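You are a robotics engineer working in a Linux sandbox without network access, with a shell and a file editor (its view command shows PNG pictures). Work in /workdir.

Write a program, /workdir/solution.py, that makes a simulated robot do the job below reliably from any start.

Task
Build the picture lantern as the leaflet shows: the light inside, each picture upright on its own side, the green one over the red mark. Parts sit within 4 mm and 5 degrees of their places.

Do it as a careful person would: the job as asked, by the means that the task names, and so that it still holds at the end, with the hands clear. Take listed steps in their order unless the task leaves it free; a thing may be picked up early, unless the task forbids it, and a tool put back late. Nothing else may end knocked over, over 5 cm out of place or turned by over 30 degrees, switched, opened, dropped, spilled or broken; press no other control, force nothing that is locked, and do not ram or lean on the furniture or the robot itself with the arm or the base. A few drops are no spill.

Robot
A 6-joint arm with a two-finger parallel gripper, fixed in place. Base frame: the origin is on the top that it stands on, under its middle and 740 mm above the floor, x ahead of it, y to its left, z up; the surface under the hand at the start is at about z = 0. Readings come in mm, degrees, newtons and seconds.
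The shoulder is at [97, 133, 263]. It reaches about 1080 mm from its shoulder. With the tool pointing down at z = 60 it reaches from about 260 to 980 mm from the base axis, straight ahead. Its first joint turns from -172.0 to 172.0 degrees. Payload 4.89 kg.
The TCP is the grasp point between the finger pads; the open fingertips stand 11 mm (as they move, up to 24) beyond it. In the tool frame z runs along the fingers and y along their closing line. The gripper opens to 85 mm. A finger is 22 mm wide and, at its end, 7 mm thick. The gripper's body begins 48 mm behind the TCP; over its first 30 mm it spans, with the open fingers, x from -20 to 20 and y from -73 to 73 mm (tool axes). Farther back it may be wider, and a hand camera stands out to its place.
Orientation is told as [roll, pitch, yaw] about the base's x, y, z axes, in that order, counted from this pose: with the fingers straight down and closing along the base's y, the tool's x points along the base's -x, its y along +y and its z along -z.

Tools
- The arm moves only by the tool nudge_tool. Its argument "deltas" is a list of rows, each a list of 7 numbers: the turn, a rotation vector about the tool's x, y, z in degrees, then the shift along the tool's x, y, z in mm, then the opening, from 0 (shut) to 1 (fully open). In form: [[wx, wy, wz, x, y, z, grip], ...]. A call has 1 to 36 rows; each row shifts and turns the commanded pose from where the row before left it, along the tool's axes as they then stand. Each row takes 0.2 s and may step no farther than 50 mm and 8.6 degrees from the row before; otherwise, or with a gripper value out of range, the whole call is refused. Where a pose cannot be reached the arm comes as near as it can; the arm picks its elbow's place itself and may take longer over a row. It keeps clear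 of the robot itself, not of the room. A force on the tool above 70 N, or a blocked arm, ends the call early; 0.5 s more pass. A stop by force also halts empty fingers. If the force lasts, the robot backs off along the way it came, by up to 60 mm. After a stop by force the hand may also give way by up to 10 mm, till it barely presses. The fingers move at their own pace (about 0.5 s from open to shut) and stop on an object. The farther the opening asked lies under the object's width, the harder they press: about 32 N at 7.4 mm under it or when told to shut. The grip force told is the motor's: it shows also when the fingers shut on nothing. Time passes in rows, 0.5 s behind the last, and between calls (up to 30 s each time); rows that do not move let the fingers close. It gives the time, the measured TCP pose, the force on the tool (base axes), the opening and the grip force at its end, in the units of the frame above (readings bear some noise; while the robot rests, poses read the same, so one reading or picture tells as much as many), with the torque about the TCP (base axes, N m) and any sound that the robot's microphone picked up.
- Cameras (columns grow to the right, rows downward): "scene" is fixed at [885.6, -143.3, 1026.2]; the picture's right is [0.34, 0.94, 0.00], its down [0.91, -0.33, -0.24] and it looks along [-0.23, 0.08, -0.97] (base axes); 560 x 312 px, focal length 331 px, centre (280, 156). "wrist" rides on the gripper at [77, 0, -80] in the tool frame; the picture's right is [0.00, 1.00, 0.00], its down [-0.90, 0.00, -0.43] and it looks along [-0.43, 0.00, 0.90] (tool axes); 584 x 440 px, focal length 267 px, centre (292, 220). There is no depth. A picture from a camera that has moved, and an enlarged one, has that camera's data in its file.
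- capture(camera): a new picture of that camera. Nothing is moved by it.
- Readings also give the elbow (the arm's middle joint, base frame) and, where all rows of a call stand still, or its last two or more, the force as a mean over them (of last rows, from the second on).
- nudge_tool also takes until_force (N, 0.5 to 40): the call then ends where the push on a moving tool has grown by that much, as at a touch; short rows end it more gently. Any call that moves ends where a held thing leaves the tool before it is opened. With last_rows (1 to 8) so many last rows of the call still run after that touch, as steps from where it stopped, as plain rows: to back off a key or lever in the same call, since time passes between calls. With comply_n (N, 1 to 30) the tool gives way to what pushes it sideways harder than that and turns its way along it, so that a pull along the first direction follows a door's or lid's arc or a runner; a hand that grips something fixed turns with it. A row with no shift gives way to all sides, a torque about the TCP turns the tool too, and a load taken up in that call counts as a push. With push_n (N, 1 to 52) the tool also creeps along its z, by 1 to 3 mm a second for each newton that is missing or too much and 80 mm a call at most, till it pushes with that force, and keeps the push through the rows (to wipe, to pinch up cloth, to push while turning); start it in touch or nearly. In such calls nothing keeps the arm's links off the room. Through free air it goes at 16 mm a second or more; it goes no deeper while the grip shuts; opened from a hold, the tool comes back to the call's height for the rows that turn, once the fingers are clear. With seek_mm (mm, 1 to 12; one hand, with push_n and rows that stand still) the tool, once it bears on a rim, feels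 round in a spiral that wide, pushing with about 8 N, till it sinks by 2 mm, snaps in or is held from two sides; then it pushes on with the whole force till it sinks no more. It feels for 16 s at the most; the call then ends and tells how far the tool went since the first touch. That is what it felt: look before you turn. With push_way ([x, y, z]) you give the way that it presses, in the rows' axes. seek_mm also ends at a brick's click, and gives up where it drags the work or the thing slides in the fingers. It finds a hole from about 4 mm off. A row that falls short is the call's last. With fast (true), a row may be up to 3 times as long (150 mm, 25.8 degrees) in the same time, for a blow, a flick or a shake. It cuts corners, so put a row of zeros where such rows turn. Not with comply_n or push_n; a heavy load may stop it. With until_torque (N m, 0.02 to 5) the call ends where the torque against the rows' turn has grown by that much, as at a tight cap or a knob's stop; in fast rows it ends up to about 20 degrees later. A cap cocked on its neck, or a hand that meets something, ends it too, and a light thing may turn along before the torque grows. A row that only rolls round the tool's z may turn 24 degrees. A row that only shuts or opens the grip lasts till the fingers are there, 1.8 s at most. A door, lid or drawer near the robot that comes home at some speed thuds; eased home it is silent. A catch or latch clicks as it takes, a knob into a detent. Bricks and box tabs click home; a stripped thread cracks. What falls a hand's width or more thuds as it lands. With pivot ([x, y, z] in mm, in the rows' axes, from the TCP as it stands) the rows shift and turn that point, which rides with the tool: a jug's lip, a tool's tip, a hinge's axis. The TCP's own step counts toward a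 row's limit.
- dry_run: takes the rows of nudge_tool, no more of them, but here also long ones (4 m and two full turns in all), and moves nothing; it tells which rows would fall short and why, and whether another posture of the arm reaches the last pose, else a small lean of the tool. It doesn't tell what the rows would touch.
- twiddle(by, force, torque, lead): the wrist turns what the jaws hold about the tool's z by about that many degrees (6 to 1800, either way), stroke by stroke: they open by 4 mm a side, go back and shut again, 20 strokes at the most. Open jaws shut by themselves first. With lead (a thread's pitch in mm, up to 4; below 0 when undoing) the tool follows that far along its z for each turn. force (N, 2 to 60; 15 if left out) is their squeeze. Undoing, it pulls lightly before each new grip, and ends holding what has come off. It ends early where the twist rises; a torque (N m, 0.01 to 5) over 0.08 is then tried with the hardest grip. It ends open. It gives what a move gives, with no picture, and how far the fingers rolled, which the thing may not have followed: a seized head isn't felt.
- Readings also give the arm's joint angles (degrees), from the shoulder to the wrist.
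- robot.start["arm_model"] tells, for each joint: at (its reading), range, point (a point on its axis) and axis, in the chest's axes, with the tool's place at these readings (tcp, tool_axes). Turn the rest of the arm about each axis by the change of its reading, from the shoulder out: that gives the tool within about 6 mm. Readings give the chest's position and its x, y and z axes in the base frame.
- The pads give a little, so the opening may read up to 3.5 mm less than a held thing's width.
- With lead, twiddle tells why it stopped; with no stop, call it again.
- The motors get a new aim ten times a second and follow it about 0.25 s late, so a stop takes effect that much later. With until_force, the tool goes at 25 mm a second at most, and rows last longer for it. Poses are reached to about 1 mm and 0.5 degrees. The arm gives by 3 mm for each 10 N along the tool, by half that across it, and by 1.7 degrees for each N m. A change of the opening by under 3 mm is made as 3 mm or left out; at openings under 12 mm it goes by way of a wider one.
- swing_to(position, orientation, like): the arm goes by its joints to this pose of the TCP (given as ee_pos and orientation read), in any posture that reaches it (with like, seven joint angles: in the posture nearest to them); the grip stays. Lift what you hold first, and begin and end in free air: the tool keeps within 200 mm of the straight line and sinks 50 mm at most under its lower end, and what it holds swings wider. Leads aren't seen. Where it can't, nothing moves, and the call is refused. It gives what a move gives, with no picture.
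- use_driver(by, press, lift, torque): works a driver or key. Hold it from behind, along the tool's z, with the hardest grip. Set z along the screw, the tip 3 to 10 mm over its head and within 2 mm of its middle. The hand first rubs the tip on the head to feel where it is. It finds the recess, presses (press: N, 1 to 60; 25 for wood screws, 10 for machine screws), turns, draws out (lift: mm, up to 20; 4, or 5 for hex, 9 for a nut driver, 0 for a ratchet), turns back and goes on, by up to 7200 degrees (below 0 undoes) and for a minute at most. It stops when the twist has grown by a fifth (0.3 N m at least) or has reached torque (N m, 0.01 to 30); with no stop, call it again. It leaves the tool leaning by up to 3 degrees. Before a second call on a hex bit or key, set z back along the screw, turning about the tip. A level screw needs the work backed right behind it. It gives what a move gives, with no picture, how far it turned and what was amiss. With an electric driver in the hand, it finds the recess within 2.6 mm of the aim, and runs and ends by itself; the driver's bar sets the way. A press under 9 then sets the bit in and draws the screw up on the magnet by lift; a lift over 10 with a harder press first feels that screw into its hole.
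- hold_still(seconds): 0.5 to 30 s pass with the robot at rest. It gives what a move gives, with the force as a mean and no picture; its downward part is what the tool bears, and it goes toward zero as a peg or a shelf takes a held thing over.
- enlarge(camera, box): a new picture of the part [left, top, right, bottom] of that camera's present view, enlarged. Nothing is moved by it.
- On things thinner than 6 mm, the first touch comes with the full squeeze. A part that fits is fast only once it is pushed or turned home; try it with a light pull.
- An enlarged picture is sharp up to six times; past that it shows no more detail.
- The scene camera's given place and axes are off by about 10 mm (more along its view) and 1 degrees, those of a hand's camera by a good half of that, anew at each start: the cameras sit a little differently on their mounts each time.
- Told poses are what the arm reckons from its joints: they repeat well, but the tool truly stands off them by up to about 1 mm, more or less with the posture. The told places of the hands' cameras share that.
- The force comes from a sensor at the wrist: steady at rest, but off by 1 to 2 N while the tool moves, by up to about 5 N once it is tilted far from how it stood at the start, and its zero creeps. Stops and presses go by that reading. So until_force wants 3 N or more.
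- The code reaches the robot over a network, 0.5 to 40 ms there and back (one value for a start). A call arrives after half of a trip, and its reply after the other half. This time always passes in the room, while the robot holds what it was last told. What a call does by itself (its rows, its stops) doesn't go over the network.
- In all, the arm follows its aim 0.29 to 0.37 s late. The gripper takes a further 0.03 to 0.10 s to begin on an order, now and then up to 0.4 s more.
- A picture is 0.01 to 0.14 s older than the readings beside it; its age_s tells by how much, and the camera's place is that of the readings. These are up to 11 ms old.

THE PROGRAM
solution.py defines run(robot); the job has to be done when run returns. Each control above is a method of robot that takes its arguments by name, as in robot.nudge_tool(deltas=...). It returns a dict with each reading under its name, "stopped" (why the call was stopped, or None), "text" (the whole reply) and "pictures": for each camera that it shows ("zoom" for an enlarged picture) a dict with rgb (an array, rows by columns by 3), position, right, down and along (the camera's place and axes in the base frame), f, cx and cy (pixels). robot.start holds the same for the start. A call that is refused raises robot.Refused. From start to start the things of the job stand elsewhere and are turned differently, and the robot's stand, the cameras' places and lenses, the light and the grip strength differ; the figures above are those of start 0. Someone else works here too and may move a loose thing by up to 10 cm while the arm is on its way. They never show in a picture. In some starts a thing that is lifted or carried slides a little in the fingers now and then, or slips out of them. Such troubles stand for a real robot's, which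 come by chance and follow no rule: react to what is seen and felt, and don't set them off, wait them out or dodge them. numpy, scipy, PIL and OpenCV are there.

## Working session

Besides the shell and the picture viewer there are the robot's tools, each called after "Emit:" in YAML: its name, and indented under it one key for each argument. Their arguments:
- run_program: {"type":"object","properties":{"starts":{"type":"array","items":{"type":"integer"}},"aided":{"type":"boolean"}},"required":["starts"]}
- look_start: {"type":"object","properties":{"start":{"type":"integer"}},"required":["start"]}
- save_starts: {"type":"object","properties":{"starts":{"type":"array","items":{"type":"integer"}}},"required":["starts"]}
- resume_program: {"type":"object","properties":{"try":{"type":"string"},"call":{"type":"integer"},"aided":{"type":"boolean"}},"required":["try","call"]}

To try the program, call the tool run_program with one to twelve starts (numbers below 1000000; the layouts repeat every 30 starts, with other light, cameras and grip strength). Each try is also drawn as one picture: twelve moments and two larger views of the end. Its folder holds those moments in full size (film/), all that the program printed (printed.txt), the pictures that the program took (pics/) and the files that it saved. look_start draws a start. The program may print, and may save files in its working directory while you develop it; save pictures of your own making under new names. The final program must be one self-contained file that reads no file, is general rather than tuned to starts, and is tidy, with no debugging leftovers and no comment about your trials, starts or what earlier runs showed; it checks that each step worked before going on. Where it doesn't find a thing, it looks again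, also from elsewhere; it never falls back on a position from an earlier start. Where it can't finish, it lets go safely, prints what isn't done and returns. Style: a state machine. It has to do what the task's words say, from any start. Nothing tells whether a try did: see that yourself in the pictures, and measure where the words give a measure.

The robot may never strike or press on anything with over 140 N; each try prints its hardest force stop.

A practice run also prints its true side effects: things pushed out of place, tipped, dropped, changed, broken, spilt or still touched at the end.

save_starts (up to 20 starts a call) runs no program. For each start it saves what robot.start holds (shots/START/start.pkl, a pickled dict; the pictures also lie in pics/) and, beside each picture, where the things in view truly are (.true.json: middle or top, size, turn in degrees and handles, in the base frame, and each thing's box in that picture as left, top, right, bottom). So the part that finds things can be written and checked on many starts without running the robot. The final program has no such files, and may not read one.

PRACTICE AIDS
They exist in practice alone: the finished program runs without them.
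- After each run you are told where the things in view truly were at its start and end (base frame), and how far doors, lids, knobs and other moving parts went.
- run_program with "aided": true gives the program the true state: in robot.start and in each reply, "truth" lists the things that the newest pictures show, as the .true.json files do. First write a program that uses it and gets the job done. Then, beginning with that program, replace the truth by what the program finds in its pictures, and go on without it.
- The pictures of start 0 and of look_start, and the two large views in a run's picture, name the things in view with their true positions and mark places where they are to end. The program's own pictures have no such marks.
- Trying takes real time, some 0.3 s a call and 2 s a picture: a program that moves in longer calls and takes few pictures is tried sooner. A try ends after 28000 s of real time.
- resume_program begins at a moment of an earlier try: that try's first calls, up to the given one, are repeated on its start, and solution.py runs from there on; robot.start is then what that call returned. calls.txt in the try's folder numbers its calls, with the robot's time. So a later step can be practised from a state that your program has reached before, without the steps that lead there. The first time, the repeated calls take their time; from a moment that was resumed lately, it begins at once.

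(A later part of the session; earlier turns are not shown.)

```bash
cd /workdir && cat src/f_task.py
```

```text
# ----------------------------------------------------------- state machine

class State(Enum):
    FIND_LEAFLET = auto()
    MOVE_LEAFLET = auto()
    FIND_BASE = auto()
    CALIBRATE = auto()
    SURVEY = auto()
    TELL_PICTURES = auto()
    CHOOSE = auto()
    SEARCH = auto()
    APPROACH = auto()
    GRASP = auto()
    CARRY = auto()
    SEAT = auto()
    CHECK = auto()
    REGRIP = auto()
    LAY_DOWN = auto()
    RECOVER = auto()
    RETURN_LEAFLET = auto()
    GIVE_UP = auto()
    DONE = auto()


class Hold(Enum):
    """What may have become of a part between the fingers."""
    TAKEN = auto()  # it may have slid down
    STRUCK = auto()  # it may be askew
    SQUARED = auto()  # it may be off to one side


OVER_LEAFLET = 430.0
HIGH_UP = 600.0
SHOULDER_SWEEP = 250.0
ON_TABLE = (20, 20, 0, 0, 0, 10)
SEAT_AIMS = [0 * X, 0 * X, 1.5 * X, -1.5 * X, 1.5 * Y, -1.5 * Y, 3 * X, -3 * X]


class Builder:
    """Each state is a method that does its step, checks it and names the next state."""

    def __init__(self, robot):
        self.robot = robot
        self.arm = Arm(robot)
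        self.eye = Eye(robot, self.arm)
        self.scene = Scene()
        self.plan = Planner(self.arm, self.scene)
        self.leaflet_shift = np.zeros(3)
        self.part = None  # the one being worked on
        self.grip = None  # the Grasp chosen for it
        self.taken = None  # its pose in the hand when the fingers shut
        self.hold = Hold.TAKEN
        self.goal = None  # the tool's pose to take it or to seat it
        self.stop = 0.0  # how far over its seat it is let go
        self.failed = []  # grasps that did not get hold of it
        self.bare_spots = []
        self.visits, self.troubles = Counter(), Counter()

    def run(self):
        state = State.FIND_LEAFLET
        while state is not State.DONE:
            self.visits[state, self.part] += 1
            try:
                if self.visits[state, self.part] > 30:
                    raise Trouble('there is no headway')
                state = getattr(self, state.name.lower())()
            except (Trouble, self.robot.Refused) as trouble:
                state = self.after_trouble(state, trouble)
        self.report()

    def after_trouble(self, state, trouble):
        print('%s%s: %s' % (state.name, ' (%s)' % self.part.name if self.part else '', trouble))
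        self.troubles[state, self.part] += 1
        if self.troubles[state, self.part] >= (len(SEAT_AIMS) if self.part else 4):
            return State.DONE if state in (State.GIVE_UP, State.RETURN_LEAFLET) else State.GIVE_UP
        return State.RECOVER if self.part and state is not State.GIVE_UP else state

    def report(self):
        missing = [part.name for part in self.scene.parts if part.bearer is not self.scene.base]
        if length(self.leaflet_shift) > 25:
            missing.append('leaflet back in its place')
        print('Not done: %s.' % ', '.join(missing) if missing else 'The lantern is built.')

    # ---- the leaflet, which may stand where the shoulder has to swing

    def find_leaflet(self):
        self.arm.right_wrist(HIGH_UP)
        self.arm.rise(OVER_LEAFLET)
        for views in (self.from_scene_camera(), self.all_round()):
            matches = [match for view in views
                       for match in spot(view, LEAFLET, 500 * X, 600, 20, (30, 30, 20, 2, 2, 10))]
            for match in sorted(matches, key=lambda match: -match.merit)[:2]:
                if self.face_leaflet(upright(match.frame)):
                    return State.MOVE_LEAFLET
        raise Trouble('the leaflet was not found')

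    def from_scene_camera(self):
        yield View(self.robot.capture(camera='scene')['pictures']['scene'])

    def all_round(self):
        """Views to four sides from high up; each new search takes them from farther left."""
        way = bearing(self.robot.start['ee_pos']) + 25 * self.troubles[State.FIND_LEAFLET, None]
        place = at_height(550 * heading(way), HIGH_UP)
        for turn in (-135, -45, 45, 135):
            self.arm.move(hand_pose(place, self.arm.swing(hand_pose(place, 0)) + turn))
            yield self.eye.look()

    def face_leaflet(self, frame):
        """Looks at the leaflet from its front and notes its pose; tells whether it was there."""
        self.arm.travel(hand_pose(carry(frame, (90, -90, OVER_LEAFLET)), yaw_of(frame) + 90, 5), OVER_LEAFLET)
        spread = (20, 20, self.eye.doubt, 1, 1, 10)
        for match in spot(self.eye.look(), LEAFLET, place_of(frame), 140, 10, spread, yaw_of(frame) + span(30, 4)):
            self.scene.leaflet.put(upright(match.frame))
            return True
        return False

    def slide_leaflet(self, by):
        """Takes the leaflet by its top edge and draws it over the table."""
        arm, leaflet = self.arm, self.scene.leaflet
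        board = leaflet.frame @ BOARD
        up = board[:3, 1]
        grip = hand_pose(carry(board, (100, 156, -1.5)), yaw_of(leaflet.frame), roll=-30)
        arm.asked_opening = 60
        arm.move(shifted(grip, Z * 110), shifted(grip, up * 50))
        start = arm.place
        try:
            if arm.feel(-50 * up, 8, speed=25):
                raise Trouble('the fingers struck the leaflet')
            arm.set_opening(0)
            if not 1 < arm.opening < 8:
                raise Trouble('the leaflet is not between the fingers')
            arm.move(shifted(arm.aim, Z), shifted(arm.aim, Z + by), shifted(arm.aim, by), speed=60)
        finally:
            moved = at_height(arm.place - start + 50 * up, 0) * (arm.asked_opening == 0)
            self.leaflet_shift += moved
            leaflet.put(shifted(leaflet.frame, moved))
            arm.set_opening(60)
            arm.move(shifted(arm.aim, up * 60), shifted(arm.aim, up * 60 + Z * 110))
            arm.asked_opening = FULL_OPENING

    def move_leaflet(self):
        frame = self.scene.leaflet.frame
        upper_part = carry(frame @ BOARD, grid(np.linspace(-210, 210, 15), (70, 110, 150), (0,))) - self.arm.shoulder
        away = heading(yaw_of(frame) + 15)
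        for distance in range(0, 200, 10):
            if np.linalg.norm((upper_part + distance * away)[:, :2], axis=1).min() > SHOULDER_SWEEP:
                break
        if distance <= (20 if self.leaflet_shift.any() else 0):
            return State.FIND_BASE
        self.slide_leaflet((distance + 10) * away)
        return State.MOVE_LEAFLET if self.face_leaflet(self.scene.leaflet.frame) else State.FIND_LEAFLET

    def return_leaflet(self):
        self.part = None
        if length(self.leaflet_shift) <= 10:
            return State.DONE
        if not self.face_leaflet(self.scene.leaflet.frame):
            raise Trouble('the leaflet was not found')
        self.slide_leaflet(-self.leaflet_shift)
        return State.RETURN_LEAFLET

    # ---- finding things

    def lookouts(self):
        """Goes to one high viewpoint after another in front of the leaflet, and gives the view from each."""
        leaflet = self.scene.leaflet
        desk = shifted(leaflet.frame, -self.leaflet_shift)
        for along, ahead, turn in ((0, 300, -90), (60, 380, 90), (-200, 330, -90), (250, 280, -90)):
            target = carry(desk, (along, -ahead, 0))
            for distance in (620, 520):
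                tool = self.eye.viewpoint(target, yaw_of(desk) + turn, distance, pitch=-4 if turn < 0 else 15)
                if self.arm.reaches(*self.arm.route(tool, OVER_LEAFLET)):
                    self.arm.travel(tool, OVER_LEAFLET)
                    yield target, self.eye.look().behind([leaflet.solid])
                    break

    def find_base(self):
        for target, view in self.lookouts():
            for match in spot(view, BASE, target, 500, 10, ON_TABLE):
                frame = marked_side(view, match.frame)
                if frame is not None:
                    self.scene.base.put(frame)
                    return State.CALIBRATE
        raise Trouble('the base was not found')

    def calibrate(self):
        """Finds how the wrist camera truly sits, from views of the base."""
        base, tools, views, frames = self.scene.base, [], [], []
        first = nearest(yaw_of(base.frame), self.arm.swing(hand_pose(place_of(base.frame), 0)) - 90, 90)
        for turn, aside, height in ((90, 90, 280), (0, 0, 180), (90, -55, 180), (180, 0, 180)):
            over = pose(place_of(base.frame), first + turn)
            self.arm.travel(hand_pose(carry(over, (35, aside, height)), first + turn), self.plan.HOVER)
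            tools.append(self.arm.pose)
            views.append(self.eye.look(base.solid, 25))
            matches = [match for error in span(self.eye.doubt, 10)
                       for match in spot(views[-1], BASE, place_of(over) + error * Z, 40, 5, (20, 20, 10, 1, 1, 10),
                                         yaw_of(base.frame) + span(8, 4), count=1)]
            if not matches:
                return State.FIND_BASE
            frames.append(best(matches).frame)
        mount, match = calibrate(views, BASE, frames)
        frame = marked_side(views[1], match.frame)
        if frame is None or not match.holds():
            return State.FIND_BASE
        self.eye.align(tools, views)
        self.eye.mount, self.eye.doubt = mount, 1.0
        base.put(frame)
        return State.SURVEY

    def survey(self):
        scene = self.scene
        for target, view in self.lookouts():
            if scene.tray.local is None:
                scene.tray.put(self.find_tray(view, target))
            for part in (scene.roof, scene.light):
                if part.local is None:
                    part.put(self.find_standing(part, view, target, 700))
            if all(thing.local is not None for thing in (scene.tray, scene.roof, scene.light)):
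                self.bare_spots = bare_spots(scene.hiding(view), place_of(scene.base.frame))
                return State.TELL_PICTURES
        raise Trouble('not all parts were found')

    def find_tray(self, view, around):
        """The pose of the tray that bears the posts, or None."""
        frames = [match.frame @ pose(yaw=turn) for match in spot(view, TRAY, around, 600, 10, ON_TABLE, count=4)
                  for turn in (0, 180)]
        return next((frame for frame in frames if bears_posts(view, frame)), None)

    def tell_pictures(self):
        """Reads, from one side of the tray or the other, which picture stands in which of its slots."""
        scene, tray = self.scene, self.scene.tray
        for turn in (-90, 90):
            tool = self.eye.viewpoint(carry(tray.frame, (40, 0, 50)), yaw_of(tray.frame) + turn, 500, slant=25)
            self.arm.travel(self.arm.drawn_in(tool), tool[2, 3])
            view = self.eye.look(carry(tray.frame, block(130, 100, 0, 100)), 30)
            slots = self.track(tray, view) and slots_by_colour(view, tray.frame)
            if slots:
                for part, place in zip(scene.posts + scene.pictures, POST_HOLDERS + slots):
                    part.put(tray.frame @ place, tray)
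                return State.CHOOSE
        tray.put(None)
        return State.SURVEY

    def find_standing(self, part, view, around, reach):
        """The pose of the light or the roof where it stands on the table or on a tray, or None."""
        light = part.kind is LIGHTS
        matches = spot(self.scene.hiding(view, part), part.showing(np.eye(4)), at_height(around, 2), reach,
                       6 if light else 10, (20, 20, 2, 0, 0, 0 if light else 10), count=10)
        return next((match.frame for match in matches if match.holds(0.8, 0.6)), None)

    def track(self, thing, view):
        """Notes where the base or the tray now stands; tells whether it was found."""
        scene = self.scene
        posts = scene.posts if thing is scene.base and self.part.kind in (PICTURES, ROOFS) else []

        def refit(frame, error, support):
            before = thing.frame
            thing.put(frame)
            sights = [(scene.hiding(view, thing, scene.base), thing.shape)]
            sights += [(scene.hiding(view, post), replace(POST.above(20), offset=place_of(post.seat)))
                       for post in posts]
            match = fit(sights, frame, (5, 5, 0, 0, 0, 2), error)
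            thing.put(match.frame if match.holds(support, 0.08) else before)
            return match.holds(support, 0.08)

        if refit(thing.frame, 4, 0.35 if posts else 0.55):
            return True
        view = self.eye.look()
        found = view.search(thing.shape, place_of(thing.frame), 130, 6, yaw_of(thing.frame) + span(40, 4))
        return any(refit(frame, 10, 0.7) for _, frame in found)

    def search(self):
        """Looks for a part that is not where it was: over the whole table, then from three sides, then closely."""
        part, scene = self.part, self.scene
        self.arm.asked_opening = FULL_OPENING
        self.forget()
        target, view = next(self.lookouts(), (None, None))
        if view is None:
            raise Trouble('the table can not be overlooked')
        for thing in (scene.base, scene.tray):
            before = thing.frame
            if self.track(thing, view) and length(place_of(thing.frame) - place_of(before)) < 5:
                thing.put(before)
        self.bare_spots = bare_spots(scene.hiding(view), place_of(scene.base.frame))
        frame = None if part.shape.lies else self.find_standing(part, view, target, 700)
        areas = [(part.lost_at, 250, 30), (place_of(scene.base.frame), 100, 130),
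                 (place_of(part.origin), 250, 30), (target, 300, 30)]
        turn, part.searches = part.searches % len(areas), part.searches + 1
        if turn == 1 and self.seen_in_place():
            return State.CHOOSE
        if frame is None or turn % 2:
            around, reach, rise = areas[turn]
            frame = self.locate(at_height(around, 0), reach, rise).frame
        foot = max(0, carry(frame, part.shape.bulk)[:, 2].min() - 15)
        match = self.locate(at_height(carry(frame, part.shape.middle), foot), 30, 30, frame)
        if not match.holds(0.45 if part.kind is POSTS else 0.55, 0.3):
            raise Trouble('it was not found')
        if scene.sits(part, match.frame):
            part.put(scene.base.frame @ part.seat, scene.base)
            return State.CHOOSE
        part.put(max((match.frame @ twin for twin in part.shape.twins), key=lambda frame: frame[2, 2]))
        return State.APPROACH

    def forget(self):
        """Gives up the part's pose, and notes where to look for it."""
        part = self.part
        if part.local is not None:
            if part.bearer is not self.arm:
                part.origin = part.frame
            back = place_of(part.origin) - place_of(part.frame)
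            part.lost_at = place_of(part.frame) + back * 50 / max(length(back[:2]), 100)
            part.put(None)

    def views_of(self, target, reach):
        """Views from three sides of what lies within reach of the target."""
        arm, views = self.arm, []
        for turn in (-110, 0, 110)[::1 if arm.angles(arm.aim)[0] < arm.swing(arm.aim) else -1]:
            for distance in 260 + reach + np.array([0, 100, 200]):
                tool = self.eye.viewpoint(target, arm.swing(hand_pose(target, 0)) + turn, distance, slant=17)
                route = self.plan.route(arm.drawn_in(tool))
                if self.plan.passable(*route):
                    arm.move(*route)
                    views.append(self.scene.around(self.eye.look(target, reach + 65), self.part))
                    break
        if len(views) < 2:
            raise Trouble('the camera does not get there')
        return views

    def locate(self, around, reach, rise, *guesses):
        """The best Match for the lost part within reach of a point and up to rise above it, however it lies."""
        part = self.part
        middle, spread = pose(part.shape.middle), np.array([4, 4, 4, 4, 4, 30 if part.kind is POSTS else 4])
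        views = self.views_of(place_of(guesses[0] @ middle) if guesses else around, reach)

        def refined(guess):
            match = fit([(view, part.showing(guess)) for view in views], guess, spread, 5, pivot=guess @ middle)
            score = standing_out(views, part.shape, match.frame[None])[0]
            return replace(match, merit=match.merit + score, support=match.support * (score > 0.15))

        guesses += (part.origin, self.scene.base.frame @ part.seat, *hunt(views, part.shape, around, reach, rise))
        match = best(map(refined, guesses))
        for jolts in np.random.default_rng(0).normal(size=(3, 12, 6)) * spread * 0.6:
            match = best([match, *map(refined, match.frame @ middle @ screws(jolts) @ inverse(middle))])
        return match

    # ---- one part after another

    def setbacks(self, part):
        return sum(self.troubles[state, part] for state in (State.SEARCH, State.APPROACH, State.GRASP))

    def choose(self):
        """Turns to the next part. One that can't be got at waits until the others of its kind are out of the way."""
        left = [part for part in self.scene.parts if part.bearer is not self.scene.base]
        if not left:
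            return State.RETURN_LEAFLET
        part = min((part for part in left if part.kind is left[0].kind), key=lambda part: self.setbacks(part) // 4)
        if part is not self.part:
            self.part, self.failed = part, []
        known = part.bearer is self.scene.tray or (part.local is not None and not self.setbacks(part))
        return State.APPROACH if known else State.SEARCH

    def approach(self):
        """Brings the open hand right over the part, looking again after each move."""
        part, arm = self.part, self.arm
        self.grip = self.plan.grasp(part, self.failed)
        if self.grip is None:
            raise Trouble('there is no way to take it')
        arm.asked_opening = self.grip.opening
        arm.move(*self.plan.route(self.plan.hover(part.frame @ self.grip.local)))
        up = way_out(arm.aim)
        for _ in range(3):
            if not self.sight():
                return State.SEARCH
            self.goal = part.frame @ self.grip.local
            way = arm.place - place_of(self.goal)
            if length(np.cross(way, up)) > 8 or length(unscrew(inverse(arm.pose) @ self.goal)[3:]) > 6:
                return State.APPROACH
            if way @ up < 100:
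                return State.GRASP
            if arm.steer(shifted(self.goal, up * 60), 8, speed=50):
                self.failed.append(self.grip)
                raise Trouble('the hand met something on its way down')
        raise Trouble('the hand did not get over it')

    def sight(self):
        """Measures the part from above; tells whether it was found."""
        part, scene = self.part, self.scene
        if part.bearer is scene.tray:
            before = part.frame
            view = self.eye.look(np.vstack([part.solid, scene.tray.solid]), 10)
            if not self.track(scene.tray, view):
                return False
            if length(place_of(part.frame) - place_of(before)) > 10:
                return True
            sights = [(scene.around(view, part), part.showing(part.frame))]
            match = best(fit(sights, part.frame @ pose(roll=lean), (1.5, 1.5, 0.3, 1, 0.5, 1), 2)
                         for lean in (span(5, 1.7) if part.kind is PICTURES else (0,)))
        else:
            sights = [(scene.around(self.eye.look(part.solid, 25), part), part.showing(part.frame))]
            spread = (3, 3, 1, 0.5, 0.5, 2) if part.shape.lies else (5, 5, 3, 0, 0, 3 * (part.kind is ROOFS))
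            match = best(fit(sights, part.frame, spread, error, pivot=pose(carry(part.frame, part.shape.middle)))
                         for error in (2, 7))
        if match.holds(0.5 if part.kind is POSTS else 0.62, 0.2):
            part.put(match.frame, part.bearer)
            part.searches = 0
            return True
        return False

    def grasp(self):
        part, arm, grip = self.part, self.arm, self.grip
        frame, bearer, up = part.frame, part.bearer, way_out(self.goal)
        self.failed.append(grip)
        arm.move(shifted(self.goal, up * (up @ (arm.place - place_of(self.goal)))), speed=50)
        tare = arm.weigh()
        if arm.steer(shifted(self.goal, up * 12), 6, speed=25):
            raise Trouble('the fingers met something')
        if grip.grounded:
            self.feel_for_ground(up)
        elif arm.steer(self.goal, 6):
            raise Trouble('the fingers met something')
        if 1 < tilt_of(frame) < 5 and not grip.makeshift:  # gripped as it leans, it would jam in its holder
            frame = upright(frame, frame[2, 3])
            arm.move(frame @ grip.local, speed=20)
        part.origin = frame
        self.lift(frame, Hold.TAKEN)
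        if bearer is self.scene.tray and arm.weigh() > tare + 2:
            arm.steer(frame @ grip.local, 4)
            part.put(frame, bearer)
            raise Trouble('the tray came up with it')
        return State.CARRY

    def lift(self, frame, hold):
        """Shuts the fingers on the part at this pose, and takes it up."""
        part, arm = self.part, self.arm
        arm.set_opening(0)
        if not self.holding():
            raise Trouble('it is not between the fingers')
        part.put(frame, arm)
        part.local = self.taken = self.centred(part.local)
        self.hold, self.failed = hold, []
        arm.shift(Z * 25, speed=40)

    def feel_for_ground(self, up):
        """Takes the fingertips down to what the part lies on, and back by as much as they advance in shutting."""
        arm, grip = self.arm, self.grip
        arm.steer(shifted(self.goal, -5 * up), 4, speed=6)
        if (arm.place - place_of(self.goal)) @ up > 3:
            raise Trouble('the fingers met something')
        arm.shift(-arm.aim[:3, 2] * (fingertip_reach(grip.width) - fingertip_reach(grip.opening)), speed=20)

    def centred(self, local):
        """The part's pose in the hand once the fingers have centred it and, if it has flat sides, squared it."""
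        if self.part.shape.lies:
            face = local[:3, np.abs(local[1, :3]).argmax()]
            local = screw(np.r_[0, 0, 0, np.degrees(np.cross(face * np.sign(face[1]), Y))]) @ local
        return shifted(local, -Y * carry(local, Z * self.grip.local[2, 3])[1])

    def holding(self):
        return self.arm.asked_opening == 0 and max(1, self.grip.width - 4) < self.arm.opening < self.grip.width + 4

    def carry(self):
        """Takes the part to the base, and measures both."""
        part, arm, base = self.part, self.arm, self.scene.base
        seat = self.plan.seat(part, self.grip)
        if seat is None:
            return State.LAY_DOWN
        tool = base.frame @ seat @ inverse(part.local)
        over = hand_pose(place_of(tool), arm.angles(tool)[0])
        height = self.plan.clear_height(tool, over)
        slant = -4 if self.grip.makeshift else part.kind.slant
        over = self.eye.lined_up(lifted(over, height), carry(base.frame, Z * 26), slant)
        arm.travel(arm.drawn_in(over), height, speed=150)
        before = base.frame
        if not self.track(base, self.eye.look(base.solid, 15)):
            raise Trouble('the base is not in sight')
        if length(place_of(base.frame) - place_of(before)) > 10:
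            return State.CARRY
        sure = self.measure_held() and self.hold is not Hold.STRUCK
        if not sure and self.grip.width < 10 and self.visits[State.REGRIP, part] < 4:
            return State.REGRIP
        self.goal = base.frame @ seat @ inverse(part.local)
        self.stop = self.plan.stop(part, self.grip, self.goal)
        return State.SEAT

    def measure_held(self):
        """Notes how the part, which may have slid or been knocked askew, hangs; tells whether that was seen."""
        part, arm = self.part, self.arm
        if not self.holding():
            raise Trouble('it has left the fingers')
        sights = [(self.eye.look(np.vstack([part.solid, part.solid - 25 * Z]), 6), part.shape)]
        spread = (2, 0.5, 2, 1.5, 3, 1.5) if self.grip.makeshift else part.kind.give
        way, slides = -part.origin[2, :3], np.arange(0, self.plan.SLIDE, 4)
        if self.hold is Hold.SQUARED:
            way, slides, spread = X, span(9, 1.5), (1, 0.2, 0.3, 0.2, 0.2, 0.2)
        turns = span(9, 3) if self.hold is Hold.STRUCK or part.kind is ROOFS else (0,)
        axle = Z if part.kind is ROOFS else Y

        def tried(slide, turn):
            guess = screw(np.r_[0, 0, 0, turn * axle]) @ part.local @ pose(slide * way)
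            match = fit(sights, arm.pose @ guess, spread, 3, pivot=arm.pose)
            return replace(match, merit=match.merit - 0.04 * min(abs(slide) / 4, 1) - 0.004 * abs(turn))

        match = best(itertools.starmap(tried, itertools.product(slides, turns)))
        if match.holds(0.6, 0.1):
            part.put(match.frame, arm)
        return match.holds(0.6, 0.1)

    def seat(self):
        """Feels the part down into its seat; after a miss it aims a little to one side."""
        part, arm = self.part, self.arm
        aside = unit(np.cross(self.goal[:3, 1], Z)), self.goal[:3, 1], Z
        goal = shifted(self.goal, SEAT_AIMS[self.troubles[State.SEAT, part] % len(SEAT_AIMS)] @ aside)
        seat, entry = self.scene.base.frame @ part.seat, part.kind.entry
        foot = place_of(inverse(self.goal) @ seat)
        slid = length(place_of(part.local) - place_of(self.taken))
        self.hold = Hold.STRUCK
        arm.move(lifted(goal, arm.place[2]), speed=100)
        for height, speed in ((entry + 16, 50), (entry + 6, 20), (entry - 4, 10)):
            if arm.steer(shifted(goal, Z * height), 6, speed, foot):
                break
        else:
            arm.feel(-Z * (entry - 4 - (self.stop or -6 - slid)), 9, speed=15)
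        short = (carry(arm.pose, foot) - carry(goal, foot))[2]
        most = max(self.stop + 3.5, min(self.stop + self.plan.SLIDE, entry - 4) - slid)
        if not (self.holding() and -3.5 - slid < short < most):
            raise Trouble('it stopped %.0f mm over its seat' % short)
        part.put(seat)
        self.let_go()
        return State.CHECK

    def let_go(self):
        self.arm.set_opening(self.grip.opening)
        self.arm.shift(way_out(self.arm.aim) * 35, speed=50)
        self.arm.rise(self.plan.clear_height())

    def check(self):
        if self.seen_in_place():
            return State.CHOOSE
        print('CHECK (%s): it may not be in its place' % self.part.name)
        return State.SEARCH

    def seen_in_place(self):
        """Looks whether the part sits in its place, and notes it if so."""
        part, base = self.part, self.scene.base
        seat = base.frame @ part.seat
        for tool in self.plan.over_seat(part):
            self.arm.move(*self.plan.route(tool))
            view = self.eye.look(np.vstack([carry(seat, part.shape.bulk), base.solid]), 10)
            match = best(fit([(view, part.showing(seat))], shifted(seat, Z * stuck), (2, 2, 2, 1, 1, 1), 3)
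                         for stuck in np.arange(0, self.stop + 1, 7))
            if match.holds(0.5, 0.2) and self.scene.sits(part, match.frame):
                part.put(seat, base)
                return True
        return False

    def regrip(self):
        """Stands a picture on the table between the loosened fingers, which squares it, and takes it anew."""
        part, arm = self.part, self.arm
        frame = self.plan.standing_place(part, self.grip, self.bare_spots)
        goal = frame @ self.grip.local
        arm.move(*self.plan.route(shifted(goal, Z * (self.plan.SLIDE + 15))), speed=150)
        if not arm.steer(shifted(goal, -Z * 10), 6, speed=10):
            raise Trouble('it did not get down')
        arm.set_opening(self.grip.opening)
        arm.steer(goal, 6)
        self.lift(frame, Hold.SQUARED)
        return State.CARRY

    def lay_down(self):
        """Lays a part that can't be seated as it is held on the bare table, to take it anew."""
        self.set_down(*self.plan.resting_place(self.part, self.grip, self.bare_spots))
        return State.APPROACH

    def set_down(self, frame, goal):
        """Lowers the tool to the goal and lets go, which leaves the part at this pose."""
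        part, arm = self.part, self.arm
        arm.move(*self.plan.route(lifted(goal, self.plan.clear_height(goal))), speed=150)
        if not arm.steer(shifted(goal, Z * 15), 6, speed=50):
            arm.steer(shifted(goal, -Z * 5), 4, speed=8)
        if not self.holding() or arm.place[2] > goal[2, 3] + self.plan.SLIDE + 15:
            raise Trouble('it did not get down')
        part.put(shifted(frame, at_height(arm.place - place_of(goal), 0)))
        self.let_go()

    def recover(self):
        """Gets the hand clear after a trouble, and goes on with what it holds or without."""
        part, arm = self.part, self.arm
        if part.bearer is arm and self.holding():
            arm.rise(self.plan.clear_height(), speed=50)
            return State.CARRY
        if part.bearer is arm:
            self.forget()
        if self.grip and arm.asked_opening == 0:
            arm.set_opening(self.grip.opening)
        arm.rise(self.plan.clear_height(), speed=50)
        return State.CHOOSE

    def give_up(self):
        """Puts back what the hand holds, and gets the hand clear."""
        part, arm = self.part, self.arm
        if part and part.bearer is arm and self.holding() and self.troubles[State.GIVE_UP, part] < 2:
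            self.set_down(part.origin, part.origin @ inverse(part.local))
        arm.rise(self.plan.clear_height(), speed=50)
        return State.RETURN_LEAFLET


def run(robot):
    Builder(robot).run()
```

```bash
cd /workdir && cat src/d_things.py src/e_plan.py
```

```text
# ------------------------------------------------------------------ things
# Each thing's frame lies under its middle, at its foot.

def rounded_square(half, radius, heights):
    corner = [(half - radius) * (X + Y) + radius * heading(angle) for angle in (0, 45, 90)]
    return np.vstack([carry(pose(Z * height, yaw), corner) for height in heights for yaw in (0, 90, 180, 270)])


def post_pairs():
    """Points in a post with points around it, and points in its grooves with points on either side of these."""
    shaft = np.array([at_height(8 * heading(137.5 * step), 6 + 4 * step) for step in range(28)])
    ends = grid((-7, 7), (-7, 7), (4, 116))
    beyond = np.sign(ends[:, 2:] - 60) * Z

    def faces(depth, aside):
        return [carry(pose(yaw=yaw), grid((depth,), (aside,), np.arange(8, 120, 8))) for yaw in (0, 90, 180, 270)]

    around = [shaft * (2.5, 2.5, 1), shaft * (4, 4, 1), ends + 12 * beyond, ends + 24 * beyond]
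    inner = [shaft, shaft, ends, ends] + faces(9.5, 0)
    return np.vstack(inner), np.vstack(around + faces(10, 5.5) + around + faces(10, -5.5))


def panel_pairs():
    """Points on a picture's background, and points beside it, on its motif and on the band along its foot."""
    sides, top = grid((-1, 1), (0,), (26, 44, 62, 80)), grid((-30, -15, 15, 30), (0,), (90,))
    band, motif = grid(np.linspace(-33, 33, 6), (0,), (6,)), grid((-2, 2), (0,), (47, 51))
    pairs = [(grid((-32, 32), (0,), (22, 25, 28)), band + Z * rise) for rise in (-2, 3)]
    pairs.append((grid((-31, 31), (0,), (24, 80)), motif))
    for margin in (2.5, 7):
        pairs += [(sides * (39 - margin, 1, 1), sides * (39 + margin, 1, 1)), (top - Z * margin, top + Z * margin)]
    return map(np.vstack, zip(*pairs))


def tray_boxes():
    """The tray's floor, rim, post holders and picture slots."""
    return ([block(130, 100, 0, TRAY_FLOOR)]
            + [block(130, 1.5, 0, 9.5) + side * 98.5 * Y for side in (-1, 1)]
            + [block(1.5, 100, 0, 9.5) + side * 128.5 * X for side in (-1, 1)]
            + [carry(holder, block(14, 14, 0, 18)) for holder in POST_HOLDERS]
            + [carry(slot, block(43, 5, 0, 14)) for slot in PANEL_SLOTS])


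TABLE = block(2000, 2000, -500, 0)
TRAY_FLOOR = 4.0
POST_HOLDERS = [pose((x, y, TRAY_FLOOR)) for x in (-95, -37) for y in (-45, 45)]
PANEL_SLOTS = [pose((66, y, TRAY_FLOOR)) for y in (-69, -23, 23, 69)]
RED_MARK = grid((-10, 0, 10), (-59,), (26,))
BOARD = pose((0, -20.5, 136), roll=59.3)
BOARD_CORNERS = carry(BOARD, grid((-210, 210), (-150, 150), (0,)))

LEAFLET = Shape(BOARD_CORNERS, (WHITE,), WHITE, carry(BOARD, border(210, 150, 0, -14, 10)),
                carry(BOARD, border(210, 150, 0, 18, 10)), contrast=0.3, period=360,
                bulk=np.vstack([BOARD_CORNERS, grid((-210, 210), (97,), (0,))]),
                boxes=[carry(BOARD, block(210, 150, -10, 0))])
BASE = Shape(rounded_square(63, 4, (0, 26)), (GREY,), DARK, border(63, 63, 26, -8), border(63, 63, 14, 13),
             contrast=0.8, sunk=True, bulk=block(63, 63, 0, 26))
TRAY = Shape(block(130, 100, 0, 9.5), (GREY,), GREY, border(130, 100, 6, -10, 6), border(130, 100, 4, 12, 6),
             contrast=0.3, period=180, sunk=True, boxes=tray_boxes())
LIGHT = Shape(np.vstack([circle(25, 2), circle(25, 16.3), circle(21.3, 20)]), (WHITE, GREY), WHITE,
              circle(15, 22, 12), circle(36, 10, 12), contrast=0.3, period=15,
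              bulk=np.vstack([circle(27, 0, 8), circle(25, 24, 8)]))
LIGHT_TOP = replace(LIGHT, corners=np.vstack([circle(24.6, 17.5), circle(21.3, 22)]))
ROOF = Shape(block(66, 66, 8, 11.5), (RED,), RED, border(66, 66, 16, -10), border(66, 66, 10, 10), contrast=0.7,
             bulk=np.vstack([block(66, 66, 0, 12), grid((-12, 12), (-12, 12), (60,))]))
POST = Shape(np.vstack([block(10, 10, 3, 117), block(9, 9, 0, 120)]), (BLACK,), BLACK, *post_pairs(),
             contrast=0.4, dim=70, grooved=True, bulk=block(10, 10, 0, 120), lies=True)
PANEL = Shape(block(39, 1.5, 0, 90), (WHITE, GREY, 0.5 * BLACK), PALE, *panel_pairs(), contrast=0.2, period=180,
              side_points=6, boxes=[block(39, 3.5, 0, 90)], lies=True)


@dataclass(frozen=True, eq=False)
class Grasp:
    """A way to take a part."""
    local: np.ndarray  # the tool's pose in the part's frame
    width: float  # of the part between the fingers
    opening: float  # to take it and to let it go
    cost: float
    makeshift: bool = False  # meant for a fallen part
    grounded: bool = False  # the fingertips go down to what the part lies on


def top_grasps(height, width, opening, period, pitches=(0,), cost=0.0):
    return [Grasp(hand_pose(Z * height, yaw, pitch), width, opening, cost + abs(pitch) / 3)
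            for yaw in np.arange(0, 360, period) for pitch in pitches]


def side_grasps(heights, width, opening, yaws, bites):
    """Grasps whose fingertips come from one side and reach beyond the part's middle by the bite."""
    grasps = []
    for height, yaw, side, slant, bite in itertools.product(heights, yaws, (-1, 1), range(30, 151, 15), bites):
        tool = hand_pose((0, 0, 0), 0, side * slant)
        tip = carry(tool, grid((-11, 11), (0,), (fingertip_reach(width),)))
        tool = shifted(tool, (-side * (bite + (side * tip[:, 0]).min()), 0, height - tip[:, 2].mean()))
        cost = 10 + abs(height - heights[0]) / 30 + abs(bite - bites[0]) + 4 * (yaw % 90 > 0)
        grasps.append(Grasp(pose(yaw=yaw) @ tool, width, opening, cost, makeshift=True, grounded=True))
    return grasps


def rim_grasps():
    """Grasps that take a picture by its faces, anywhere near its rim."""
    tips = [tip for tip in grid((-28, 0, 28), (0,), (11, 45, 79)) if length(tip - 45 * Z) > 0]
    return [Grasp(pose(tip) @ hand_pose((0, 0, 0), yaw, pitch) @ pose(-fingertip_reach(3) * Z), 3, 16, 12, True)
            for tip in tips for yaw in (0, 180) for pitch in range(0, 360, 30)]


@dataclass(frozen=True, eq=False)
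class Kind:
    """How a kind of part is taken and seated."""
    grasps: list
    entry: float  # how far it goes into its seat
    slant: float  # of the camera's line to the base, past the held part
    give: tuple  # how well its pose between the fingers is known: three shifts and three turns in the tool frame
    fall: float = 0.0  # how far it may be left to slide down its seat, where a makeshift grasp can't follow


LIGHTS = Kind(top_grasps(30, 50, 72, 15), entry=7, slant=7, give=(1.5, 0.3, 2, 0.3, 0.5, 0))
POSTS = Kind(top_grasps(106, 20, 40, 90) + side_grasps((98, 114, 82, 60, 38, 22, 6), 20, 36, range(0, 360, 30), (8, 2)),
             entry=20, slant=7, give=(1.2, 0.1, 2, 0.1, 0.5, 0.1), fall=8)
PICTURES = Kind(top_grasps(81, 3, 16, 180, (0, 10, -10, 20, -20, 40, -40)) + top_grasps(96, 3, 16, 180, (0, 15, -15), 4)
                + side_grasps((69, 75, *range(63, 8, -6)), 78, FULL_OPENING, (90, 270), (0.5,)) + rim_grasps(),
                entry=100, slant=9, give=(0.3, 0.2, 4, 0.2, 0.2, 0.2), fall=62)
ROOFS = Kind(top_grasps(63, 24, 52, 90), entry=8, slant=-11, give=(1.5, 0.3, 2, 0.5, 1, 4))

# Each picture's side of the base, whose red mark is towards -y; its tint; the tone of its background.
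SIDES = {'blue': (180, (-0.1, 0, 0.1), GREY), 'orange': (-90, (0.45, 0.05, -0.5), PALE),
         'yellow': (90, (0.3, 0.2, -0.5), PALE), 'green': (0, (-0.2, 0.35, -0.15), PALE)}


def marked_side(view, frame):
    """The base's pose, turned so that the red mark is on its own side, or None if no mark shows."""
    turned = [frame @ pose(yaw=yaw) for yaw in (0, 90, 180, 270)]
    redness = [np.mean(view.colours(carry(each, RED_MARK)) @ RED) for each in turned]
    return turned[int(np.argmax(redness))] if max(redness) > np.median(redness) + 0.4 else None


def against_tray(view, frame, points):
    """The colours at points over the tray, compared with its own."""
    return view.colours(points) - np.median(view.colours(carry(frame, TRAY.inner)), 0)


def bears_posts(view, frame):
    shafts = carry_each(frame @ POST_HOLDERS, grid((0,), (0,), (60, 85, 110)))
    return np.mean(against_tray(view, frame, shafts).max(2) < -0.4) > 0.7


def slots_by_colour(view, frame):
    """The tray's slot for each picture, or None if the colours don't tell."""
    faces = carry_each(frame @ PANEL_SLOTS, grid(span(24, 6), (0,), np.arange(40, 80, 5)))
    tints = against_tray(view, frame, faces).mean(1)
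    tints -= tints.mean(1, keepdims=True)
    misses = np.linalg.norm([tints - tint for _, tint, _ in SIDES.values()], axis=2)
    pictures, slots = linear_sum_assignment(misses ** 2)
    if view.shows(faces).mean() < 0.9 or misses[pictures, slots].max() > 0.35:
        return None
    return [PANEL_SLOTS[slot] for slot in slots]


def bare_spots(view, around):
    """Places where the view shows nothing but table, as it mostly does around the base."""
    table = np.median(view.colours(around + circle(115, 0)) @ GREY)
    spots = around + grid(span(350, 30), span(350, 30), (0,))
    points = spots[:, None] + np.vstack([circle(radius, 0) for radius in (10, 25, 40, 55, 70)])
    bare = view.shows(points) & (np.abs(view.colours(points) @ GREY - table) < 0.25)
    return list(spots[bare.mean(1) > 0.98])


class Thing:
    """Something with a shape; its pose, once known, is kept relative to what bears it."""

    def __init__(self, name, shape):
        self.name, self.shape = name, shape
        self.local = self.bearer = None

    @property
    def frame(self):
        return self.local if self.bearer is None else self.bearer.frame @ self.local

    @property
    def solid(self):
        return carry(self.frame, self.shape.bulk)

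    def put(self, frame, bearer=None):
        self.bearer = bearer
        self.local = frame if bearer is None else inverse(bearer.frame) @ frame


class Part(Thing):
    """A part of the lantern, with its seat on the base."""

    def __init__(self, name, kind, shape, seat):
        super().__init__(name, shape)
        self.kind, self.seat = kind, seat
        self.origin = None  # the pose that it was last taken or missed from
        self.lost_at = None  # where to look for it first
        self.searches = 0  # since the hand last got over it

    def showing(self, frame):
        """What shows of it where it rests at this pose."""
        if self.kind is LIGHTS:
            return LIGHT_TOP
        return self.shape.above(20) if self.shape.lies and tilt_of(frame) < 15 else self.shape

    def seats(self):
        return [self.seat @ twin for twin in self.shape.twins]


class Scene:
    """What is known of the things on the table. The parts are listed in the order of the leaflet's steps."""

    def __init__(self):
        self.leaflet, self.base, self.tray = Thing('leaflet', LEAFLET), Thing('base', BASE), Thing('tray', TRAY)
        self.light = Part('light', LIGHTS, LIGHT, pose(Z * 26))
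        self.posts = [Part('post %d' % number, POSTS, POST, pose((x, y, 6)))
                      for number, (x, y) in enumerate(grid((-45, 45), (45, -45)), 1)]
        self.pictures = [Part('%s picture' % colour, PICTURES, replace(PANEL, tone=tone),
                              pose(Z * 26, side) @ pose(-45 * Y)) for colour, (side, _, tone) in SIDES.items()]
        self.roof = Part('roof', ROOFS, ROOF, pose(Z * 118))
        self.parts = [self.light, *self.posts, *self.pictures, self.roof]

    def known(self, *but):
        things = [self.leaflet, self.base, self.tray] + self.parts
        return [thing for thing in things if thing.local is not None and thing not in but]

    def hiding(self, view, *but):
        """The view with all known things masked but these and the tray."""
        return view.behind(thing.solid for thing in self.known(self.tray, *but))

    def around(self, view, part):
        """The view with all masked that may hide the part; a post doesn't stand out from the base."""
        return self.hiding(view, part, None if part.kind is POSTS else self.base)

    def obstacles(self, *but):
        return np.vstack([[TABLE]] + [carry(thing.frame, thing.shape.boxes) for thing in self.known(*but)])

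    def sits(self, part, frame):
        """Whether the part is in its place at this pose."""
        middle = pose(part.shape.middle)
        offs = [unscrew(inverse(self.base.frame @ seat @ middle) @ frame @ middle) for seat in part.seats()]
        turn = slice(3, 5 if part.kind is LIGHTS else 6)
        return any(length(off[:3]) < 3.8 and length(off[turn]) < 4.5 for off in offs)


# ---------------------------------------------------------------- planning

def slant_of(tool):
    return 180 - tilt_of(tool)


def way_out(tool):
    """The steepest way up that keeps the open fingers beside what lies between them."""
    return unit(Z - tool[:3, 1] * tool[2, 1])


class Planner:
    """Chooses grasps, seats and ways that are within reach and keep the hand clear of the known things."""

    MOST_SLANT = 65.0
    RESTING_SLANT = 40.0
    HOVER = 175.0
    MARGIN = 2.0
    HANDY = 640.0  # the distance from the robot at which the hand can lean every way
    SPARE = 7.0  # of a part's fall, for what the grasp may turn out other than planned
    SLIDE = 33.0  # how far a part can slide down between the fingers and still be held
    SWEEP = np.array([0, 12, 28, 50, 80.0])

    def __init__(self, arm, scene):
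        self.arm, self.scene = arm, scene

    def clear_height(self, *goals):
        """The TCP's height at which the hand, with what it holds, passes over all but the leaflet."""
        held = [part for part in self.scene.parts if part.bearer is self.arm]
        top = max([126] + [thing.solid[:, 2].max() for thing in self.scene.known(self.scene.leaflet, *held)])
        points = np.vstack([*hand_boxes(10)] + [carry(part.local, part.shape.bulk) for part in held])
        lowest = min((points @ tool[2, :3]).min() for tool in (self.arm.aim, *goals))
        return top + (self.SLIDE + 10 if held else 24) - lowest

    def route(self, goal):
        return self.arm.route(goal, self.clear_height(goal))

    def hover(self, tool):
        """The pose from which the hand goes straight down to this one."""
        return shifted(tool, way_out(tool) * max(self.HOVER - tool[2, 3], 55))

    def passable(self, *goals):
        """Whether the arm can go by way of these poses, past the leaflet."""
        arm, leaflet = self.arm, self.scene.leaflet
        poses = [step for start, goal in zip((arm.aim,) + goals, goals) for step in arm.path(start, goal, 300)]
        boxes = np.vstack([some for tool in poses for some in (arm.boxes(tool, 40), arm.upper_arm(tool))])
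        return gap(boxes, carry(leaflet.frame, LEAFLET.boxes)) > 2 and arm.reaches(*goals)

    def usable(self, tool):
        arm = self.arm
        return slant_of(tool) < self.MOST_SLANT and arm.twist(tool) < arm.MOST_TWIST and arm.overreach(tool) < 15

    def effort(self, tool):
        return self.arm.twist(tool) / 60 + (slant_of(tool) / 35) ** 2

    def clearance(self, part, grasp, tool, up, lowest):
        """How far the hand stays from all but the part, open or shut, from a height over this pose upwards."""
        opened = self.arm.boxes(tool, grasp.opening) + (lowest + self.SWEEP)[:, None, None, None] * up
        shut = self.arm.boxes(tool, grasp.width) + lowest * up
        return gap(np.vstack([*opened, shut]), self.scene.obstacles(part))

    def picks(self, part, frame, grasps):
        """The grasps that can take the part at this pose, each with its cost."""
        for grasp in grasps:
            tool = frame @ grasp.local
            if not self.usable(tool) or abs(tool[2, 1]) > 0.75:
                continue
            own = gap(carry(grasp.local, hand_boxes(grasp.opening)), np.array(part.shape.boxes))
            room = self.clearance(part, grasp, tool, way_out(tool), 4 * grasp.grounded)
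            if min(own, room) > self.MARGIN if grasp.makeshift else room > -2:
                yield grasp.cost + self.effort(tool) + max(0, 12 - room) / 2, grasp

    def stop(self, part, grasp, tool):
        """How far over this pose the hand has to stop so as to touch nothing."""
        stop = 0.0
        while grasp.makeshift and stop <= part.kind.fall:
            lack = self.MARGIN - self.clearance(part, grasp, tool, Z, stop)
            if lack < 0:
                break
            stop += max(lack, 2.5)
        return stop

    def seats(self, part, grasp, in_hand=None):
        """The turns in which the part can be seated, the best first, each with its cost and the height to stop at."""
        base, options = self.scene.base.frame, []
        fall = part.kind.fall - self.SPARE * (grasp.makeshift and in_hand is None)
        for seat in part.seats():
            tool = base @ seat @ (grasp.local if in_hand is None else inverse(in_hand))
            stop = self.stop(part, grasp, tool) if self.usable(tool) else np.inf
            if stop <= fall:
                outward = tool[:3, 0] @ (place_of(tool) - place_of(base)) > 1
                aside = outward if part.kind is POSTS else part.kind is PICTURES and seat[0, :2] @ part.seat[0, :2] < 0
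                options.append((self.effort(tool) + 5 * (aside and not grasp.makeshift) + stop / 10, seat, stop))
        return sorted(options, key=lambda option: option[0])

    def way_to_seat(self, seat, stop, in_hand):
        tool = shifted(self.scene.base.frame @ seat @ inverse(in_hand), Z * stop)
        return [shifted(tool, Z * (120 - stop)), tool]

    def grasp(self, part, failed):
        """The best grasp within reach; one with which the part can go straight to its seat comes first."""
        options = []
        for cost, grasp in self.picks(part, part.frame, part.kind.grasps):
            cost += sum(8 / (1 + length(unscrew(inverse(other.local) @ grasp.local)) / 20) for other in failed)
            options.append((cost + 25 * grasp.makeshift, grasp, []))
            for more, seat, stop in self.seats(part, grasp) if grasp.makeshift else ():
                options.append((cost + more, grasp, self.way_to_seat(seat, stop, inverse(grasp.local))))
        for _, grasp, onward in sorted(options, key=lambda option: option[0]):
            tool = part.frame @ grasp.local
            if self.passable(*self.route(self.hover(tool)), tool, self.arm.drawn_in(shifted(tool, Z * 125)), *onward):
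                return grasp
        return None

    def seat(self, part, grasp):
        """The turn in which to seat the held part, or None."""
        for _, seat, stop in self.seats(part, grasp, part.local):
            over, tool = self.way_to_seat(seat, stop, part.local)
            if self.passable(*self.route(over), tool):
                return seat
        return None

    def over_seat(self, part):
        """Two poses from which the camera has a good view of the seated part."""
        usual = part.kind.grasps[0]
        tools = [self.scene.base.frame @ seat @ usual.local for _, seat, _ in self.seats(part, usual)[:2]]
        return [lifted(tool, self.clear_height(tool)) for tool in tools]

    def standing_place(self, part, grasp, spots):
        """The nearest pose at which the held part can stand on the table, turned as it is now."""
        for spot in sorted(spots, key=lambda spot: length(spot - self.arm.place)):
            frame = pose(spot, yaw_of(part.frame))
            tool = frame @ grasp.local
            if self.usable(tool) and self.clearance(part, grasp, tool, Z, 0) > 5 and self.passable(*self.route(tool)):
                return frame
        raise Trouble('there is no room to stand it')

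    def resting_place(self, part, grasp, spots):
        """Where to lay the held part down so that it can then be taken to its seat: its pose and the tool's.

        Where the hand can't lean far enough, the part is only tipped, so that it falls flat when it is let go.
        """
        onward = [each for each in part.kind.grasps if each.grounded and self.seats(part, each)]
        options = []
        for spot, turn, twin in itertools.product(spots, span(150, 30), part.shape.twins):
            frame = pose(spot, bearing(spot) + 90 + turn) @ part.shape.rest @ pose(-part.shape.middle) @ twin
            frame = shifted(frame, -Z * carry(frame, part.shape.bulk)[:, 2].min())
            tool = frame @ inverse(part.local)
            tip = max(0.0, slant_of(tool) - self.RESTING_SLANT)
            if tip > 55:
                continue
            tool = screw(np.r_[0, 0, 0, tip * heading(bearing(tool[:3, 2]) + 90)]) @ tool
            corners = carry(tool @ part.local, part.shape.bulk)
            lowest = corners[:, 2].argmin()
            tool = shifted(tool, at_height(carry(frame, part.shape.bulk[lowest]), 0) - corners[lowest])
            if self.usable(tool):
                far = length(spot - self.arm.place) + 2 * abs(length(spot) - self.HANDY)
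                options.append((self.effort(tool) + abs(turn) / 60 + tip / 15 + far / 100, frame, tool))
        for _, frame, tool in sorted(options, key=lambda option: option[0]):
            if (self.clearance(part, grasp, tool, Z, 15) > 5 and any(self.picks(part, frame, onward))
                    and self.passable(*self.route(tool))):
                return frame, tool
        raise Trouble('there is no room to lay it down')
```

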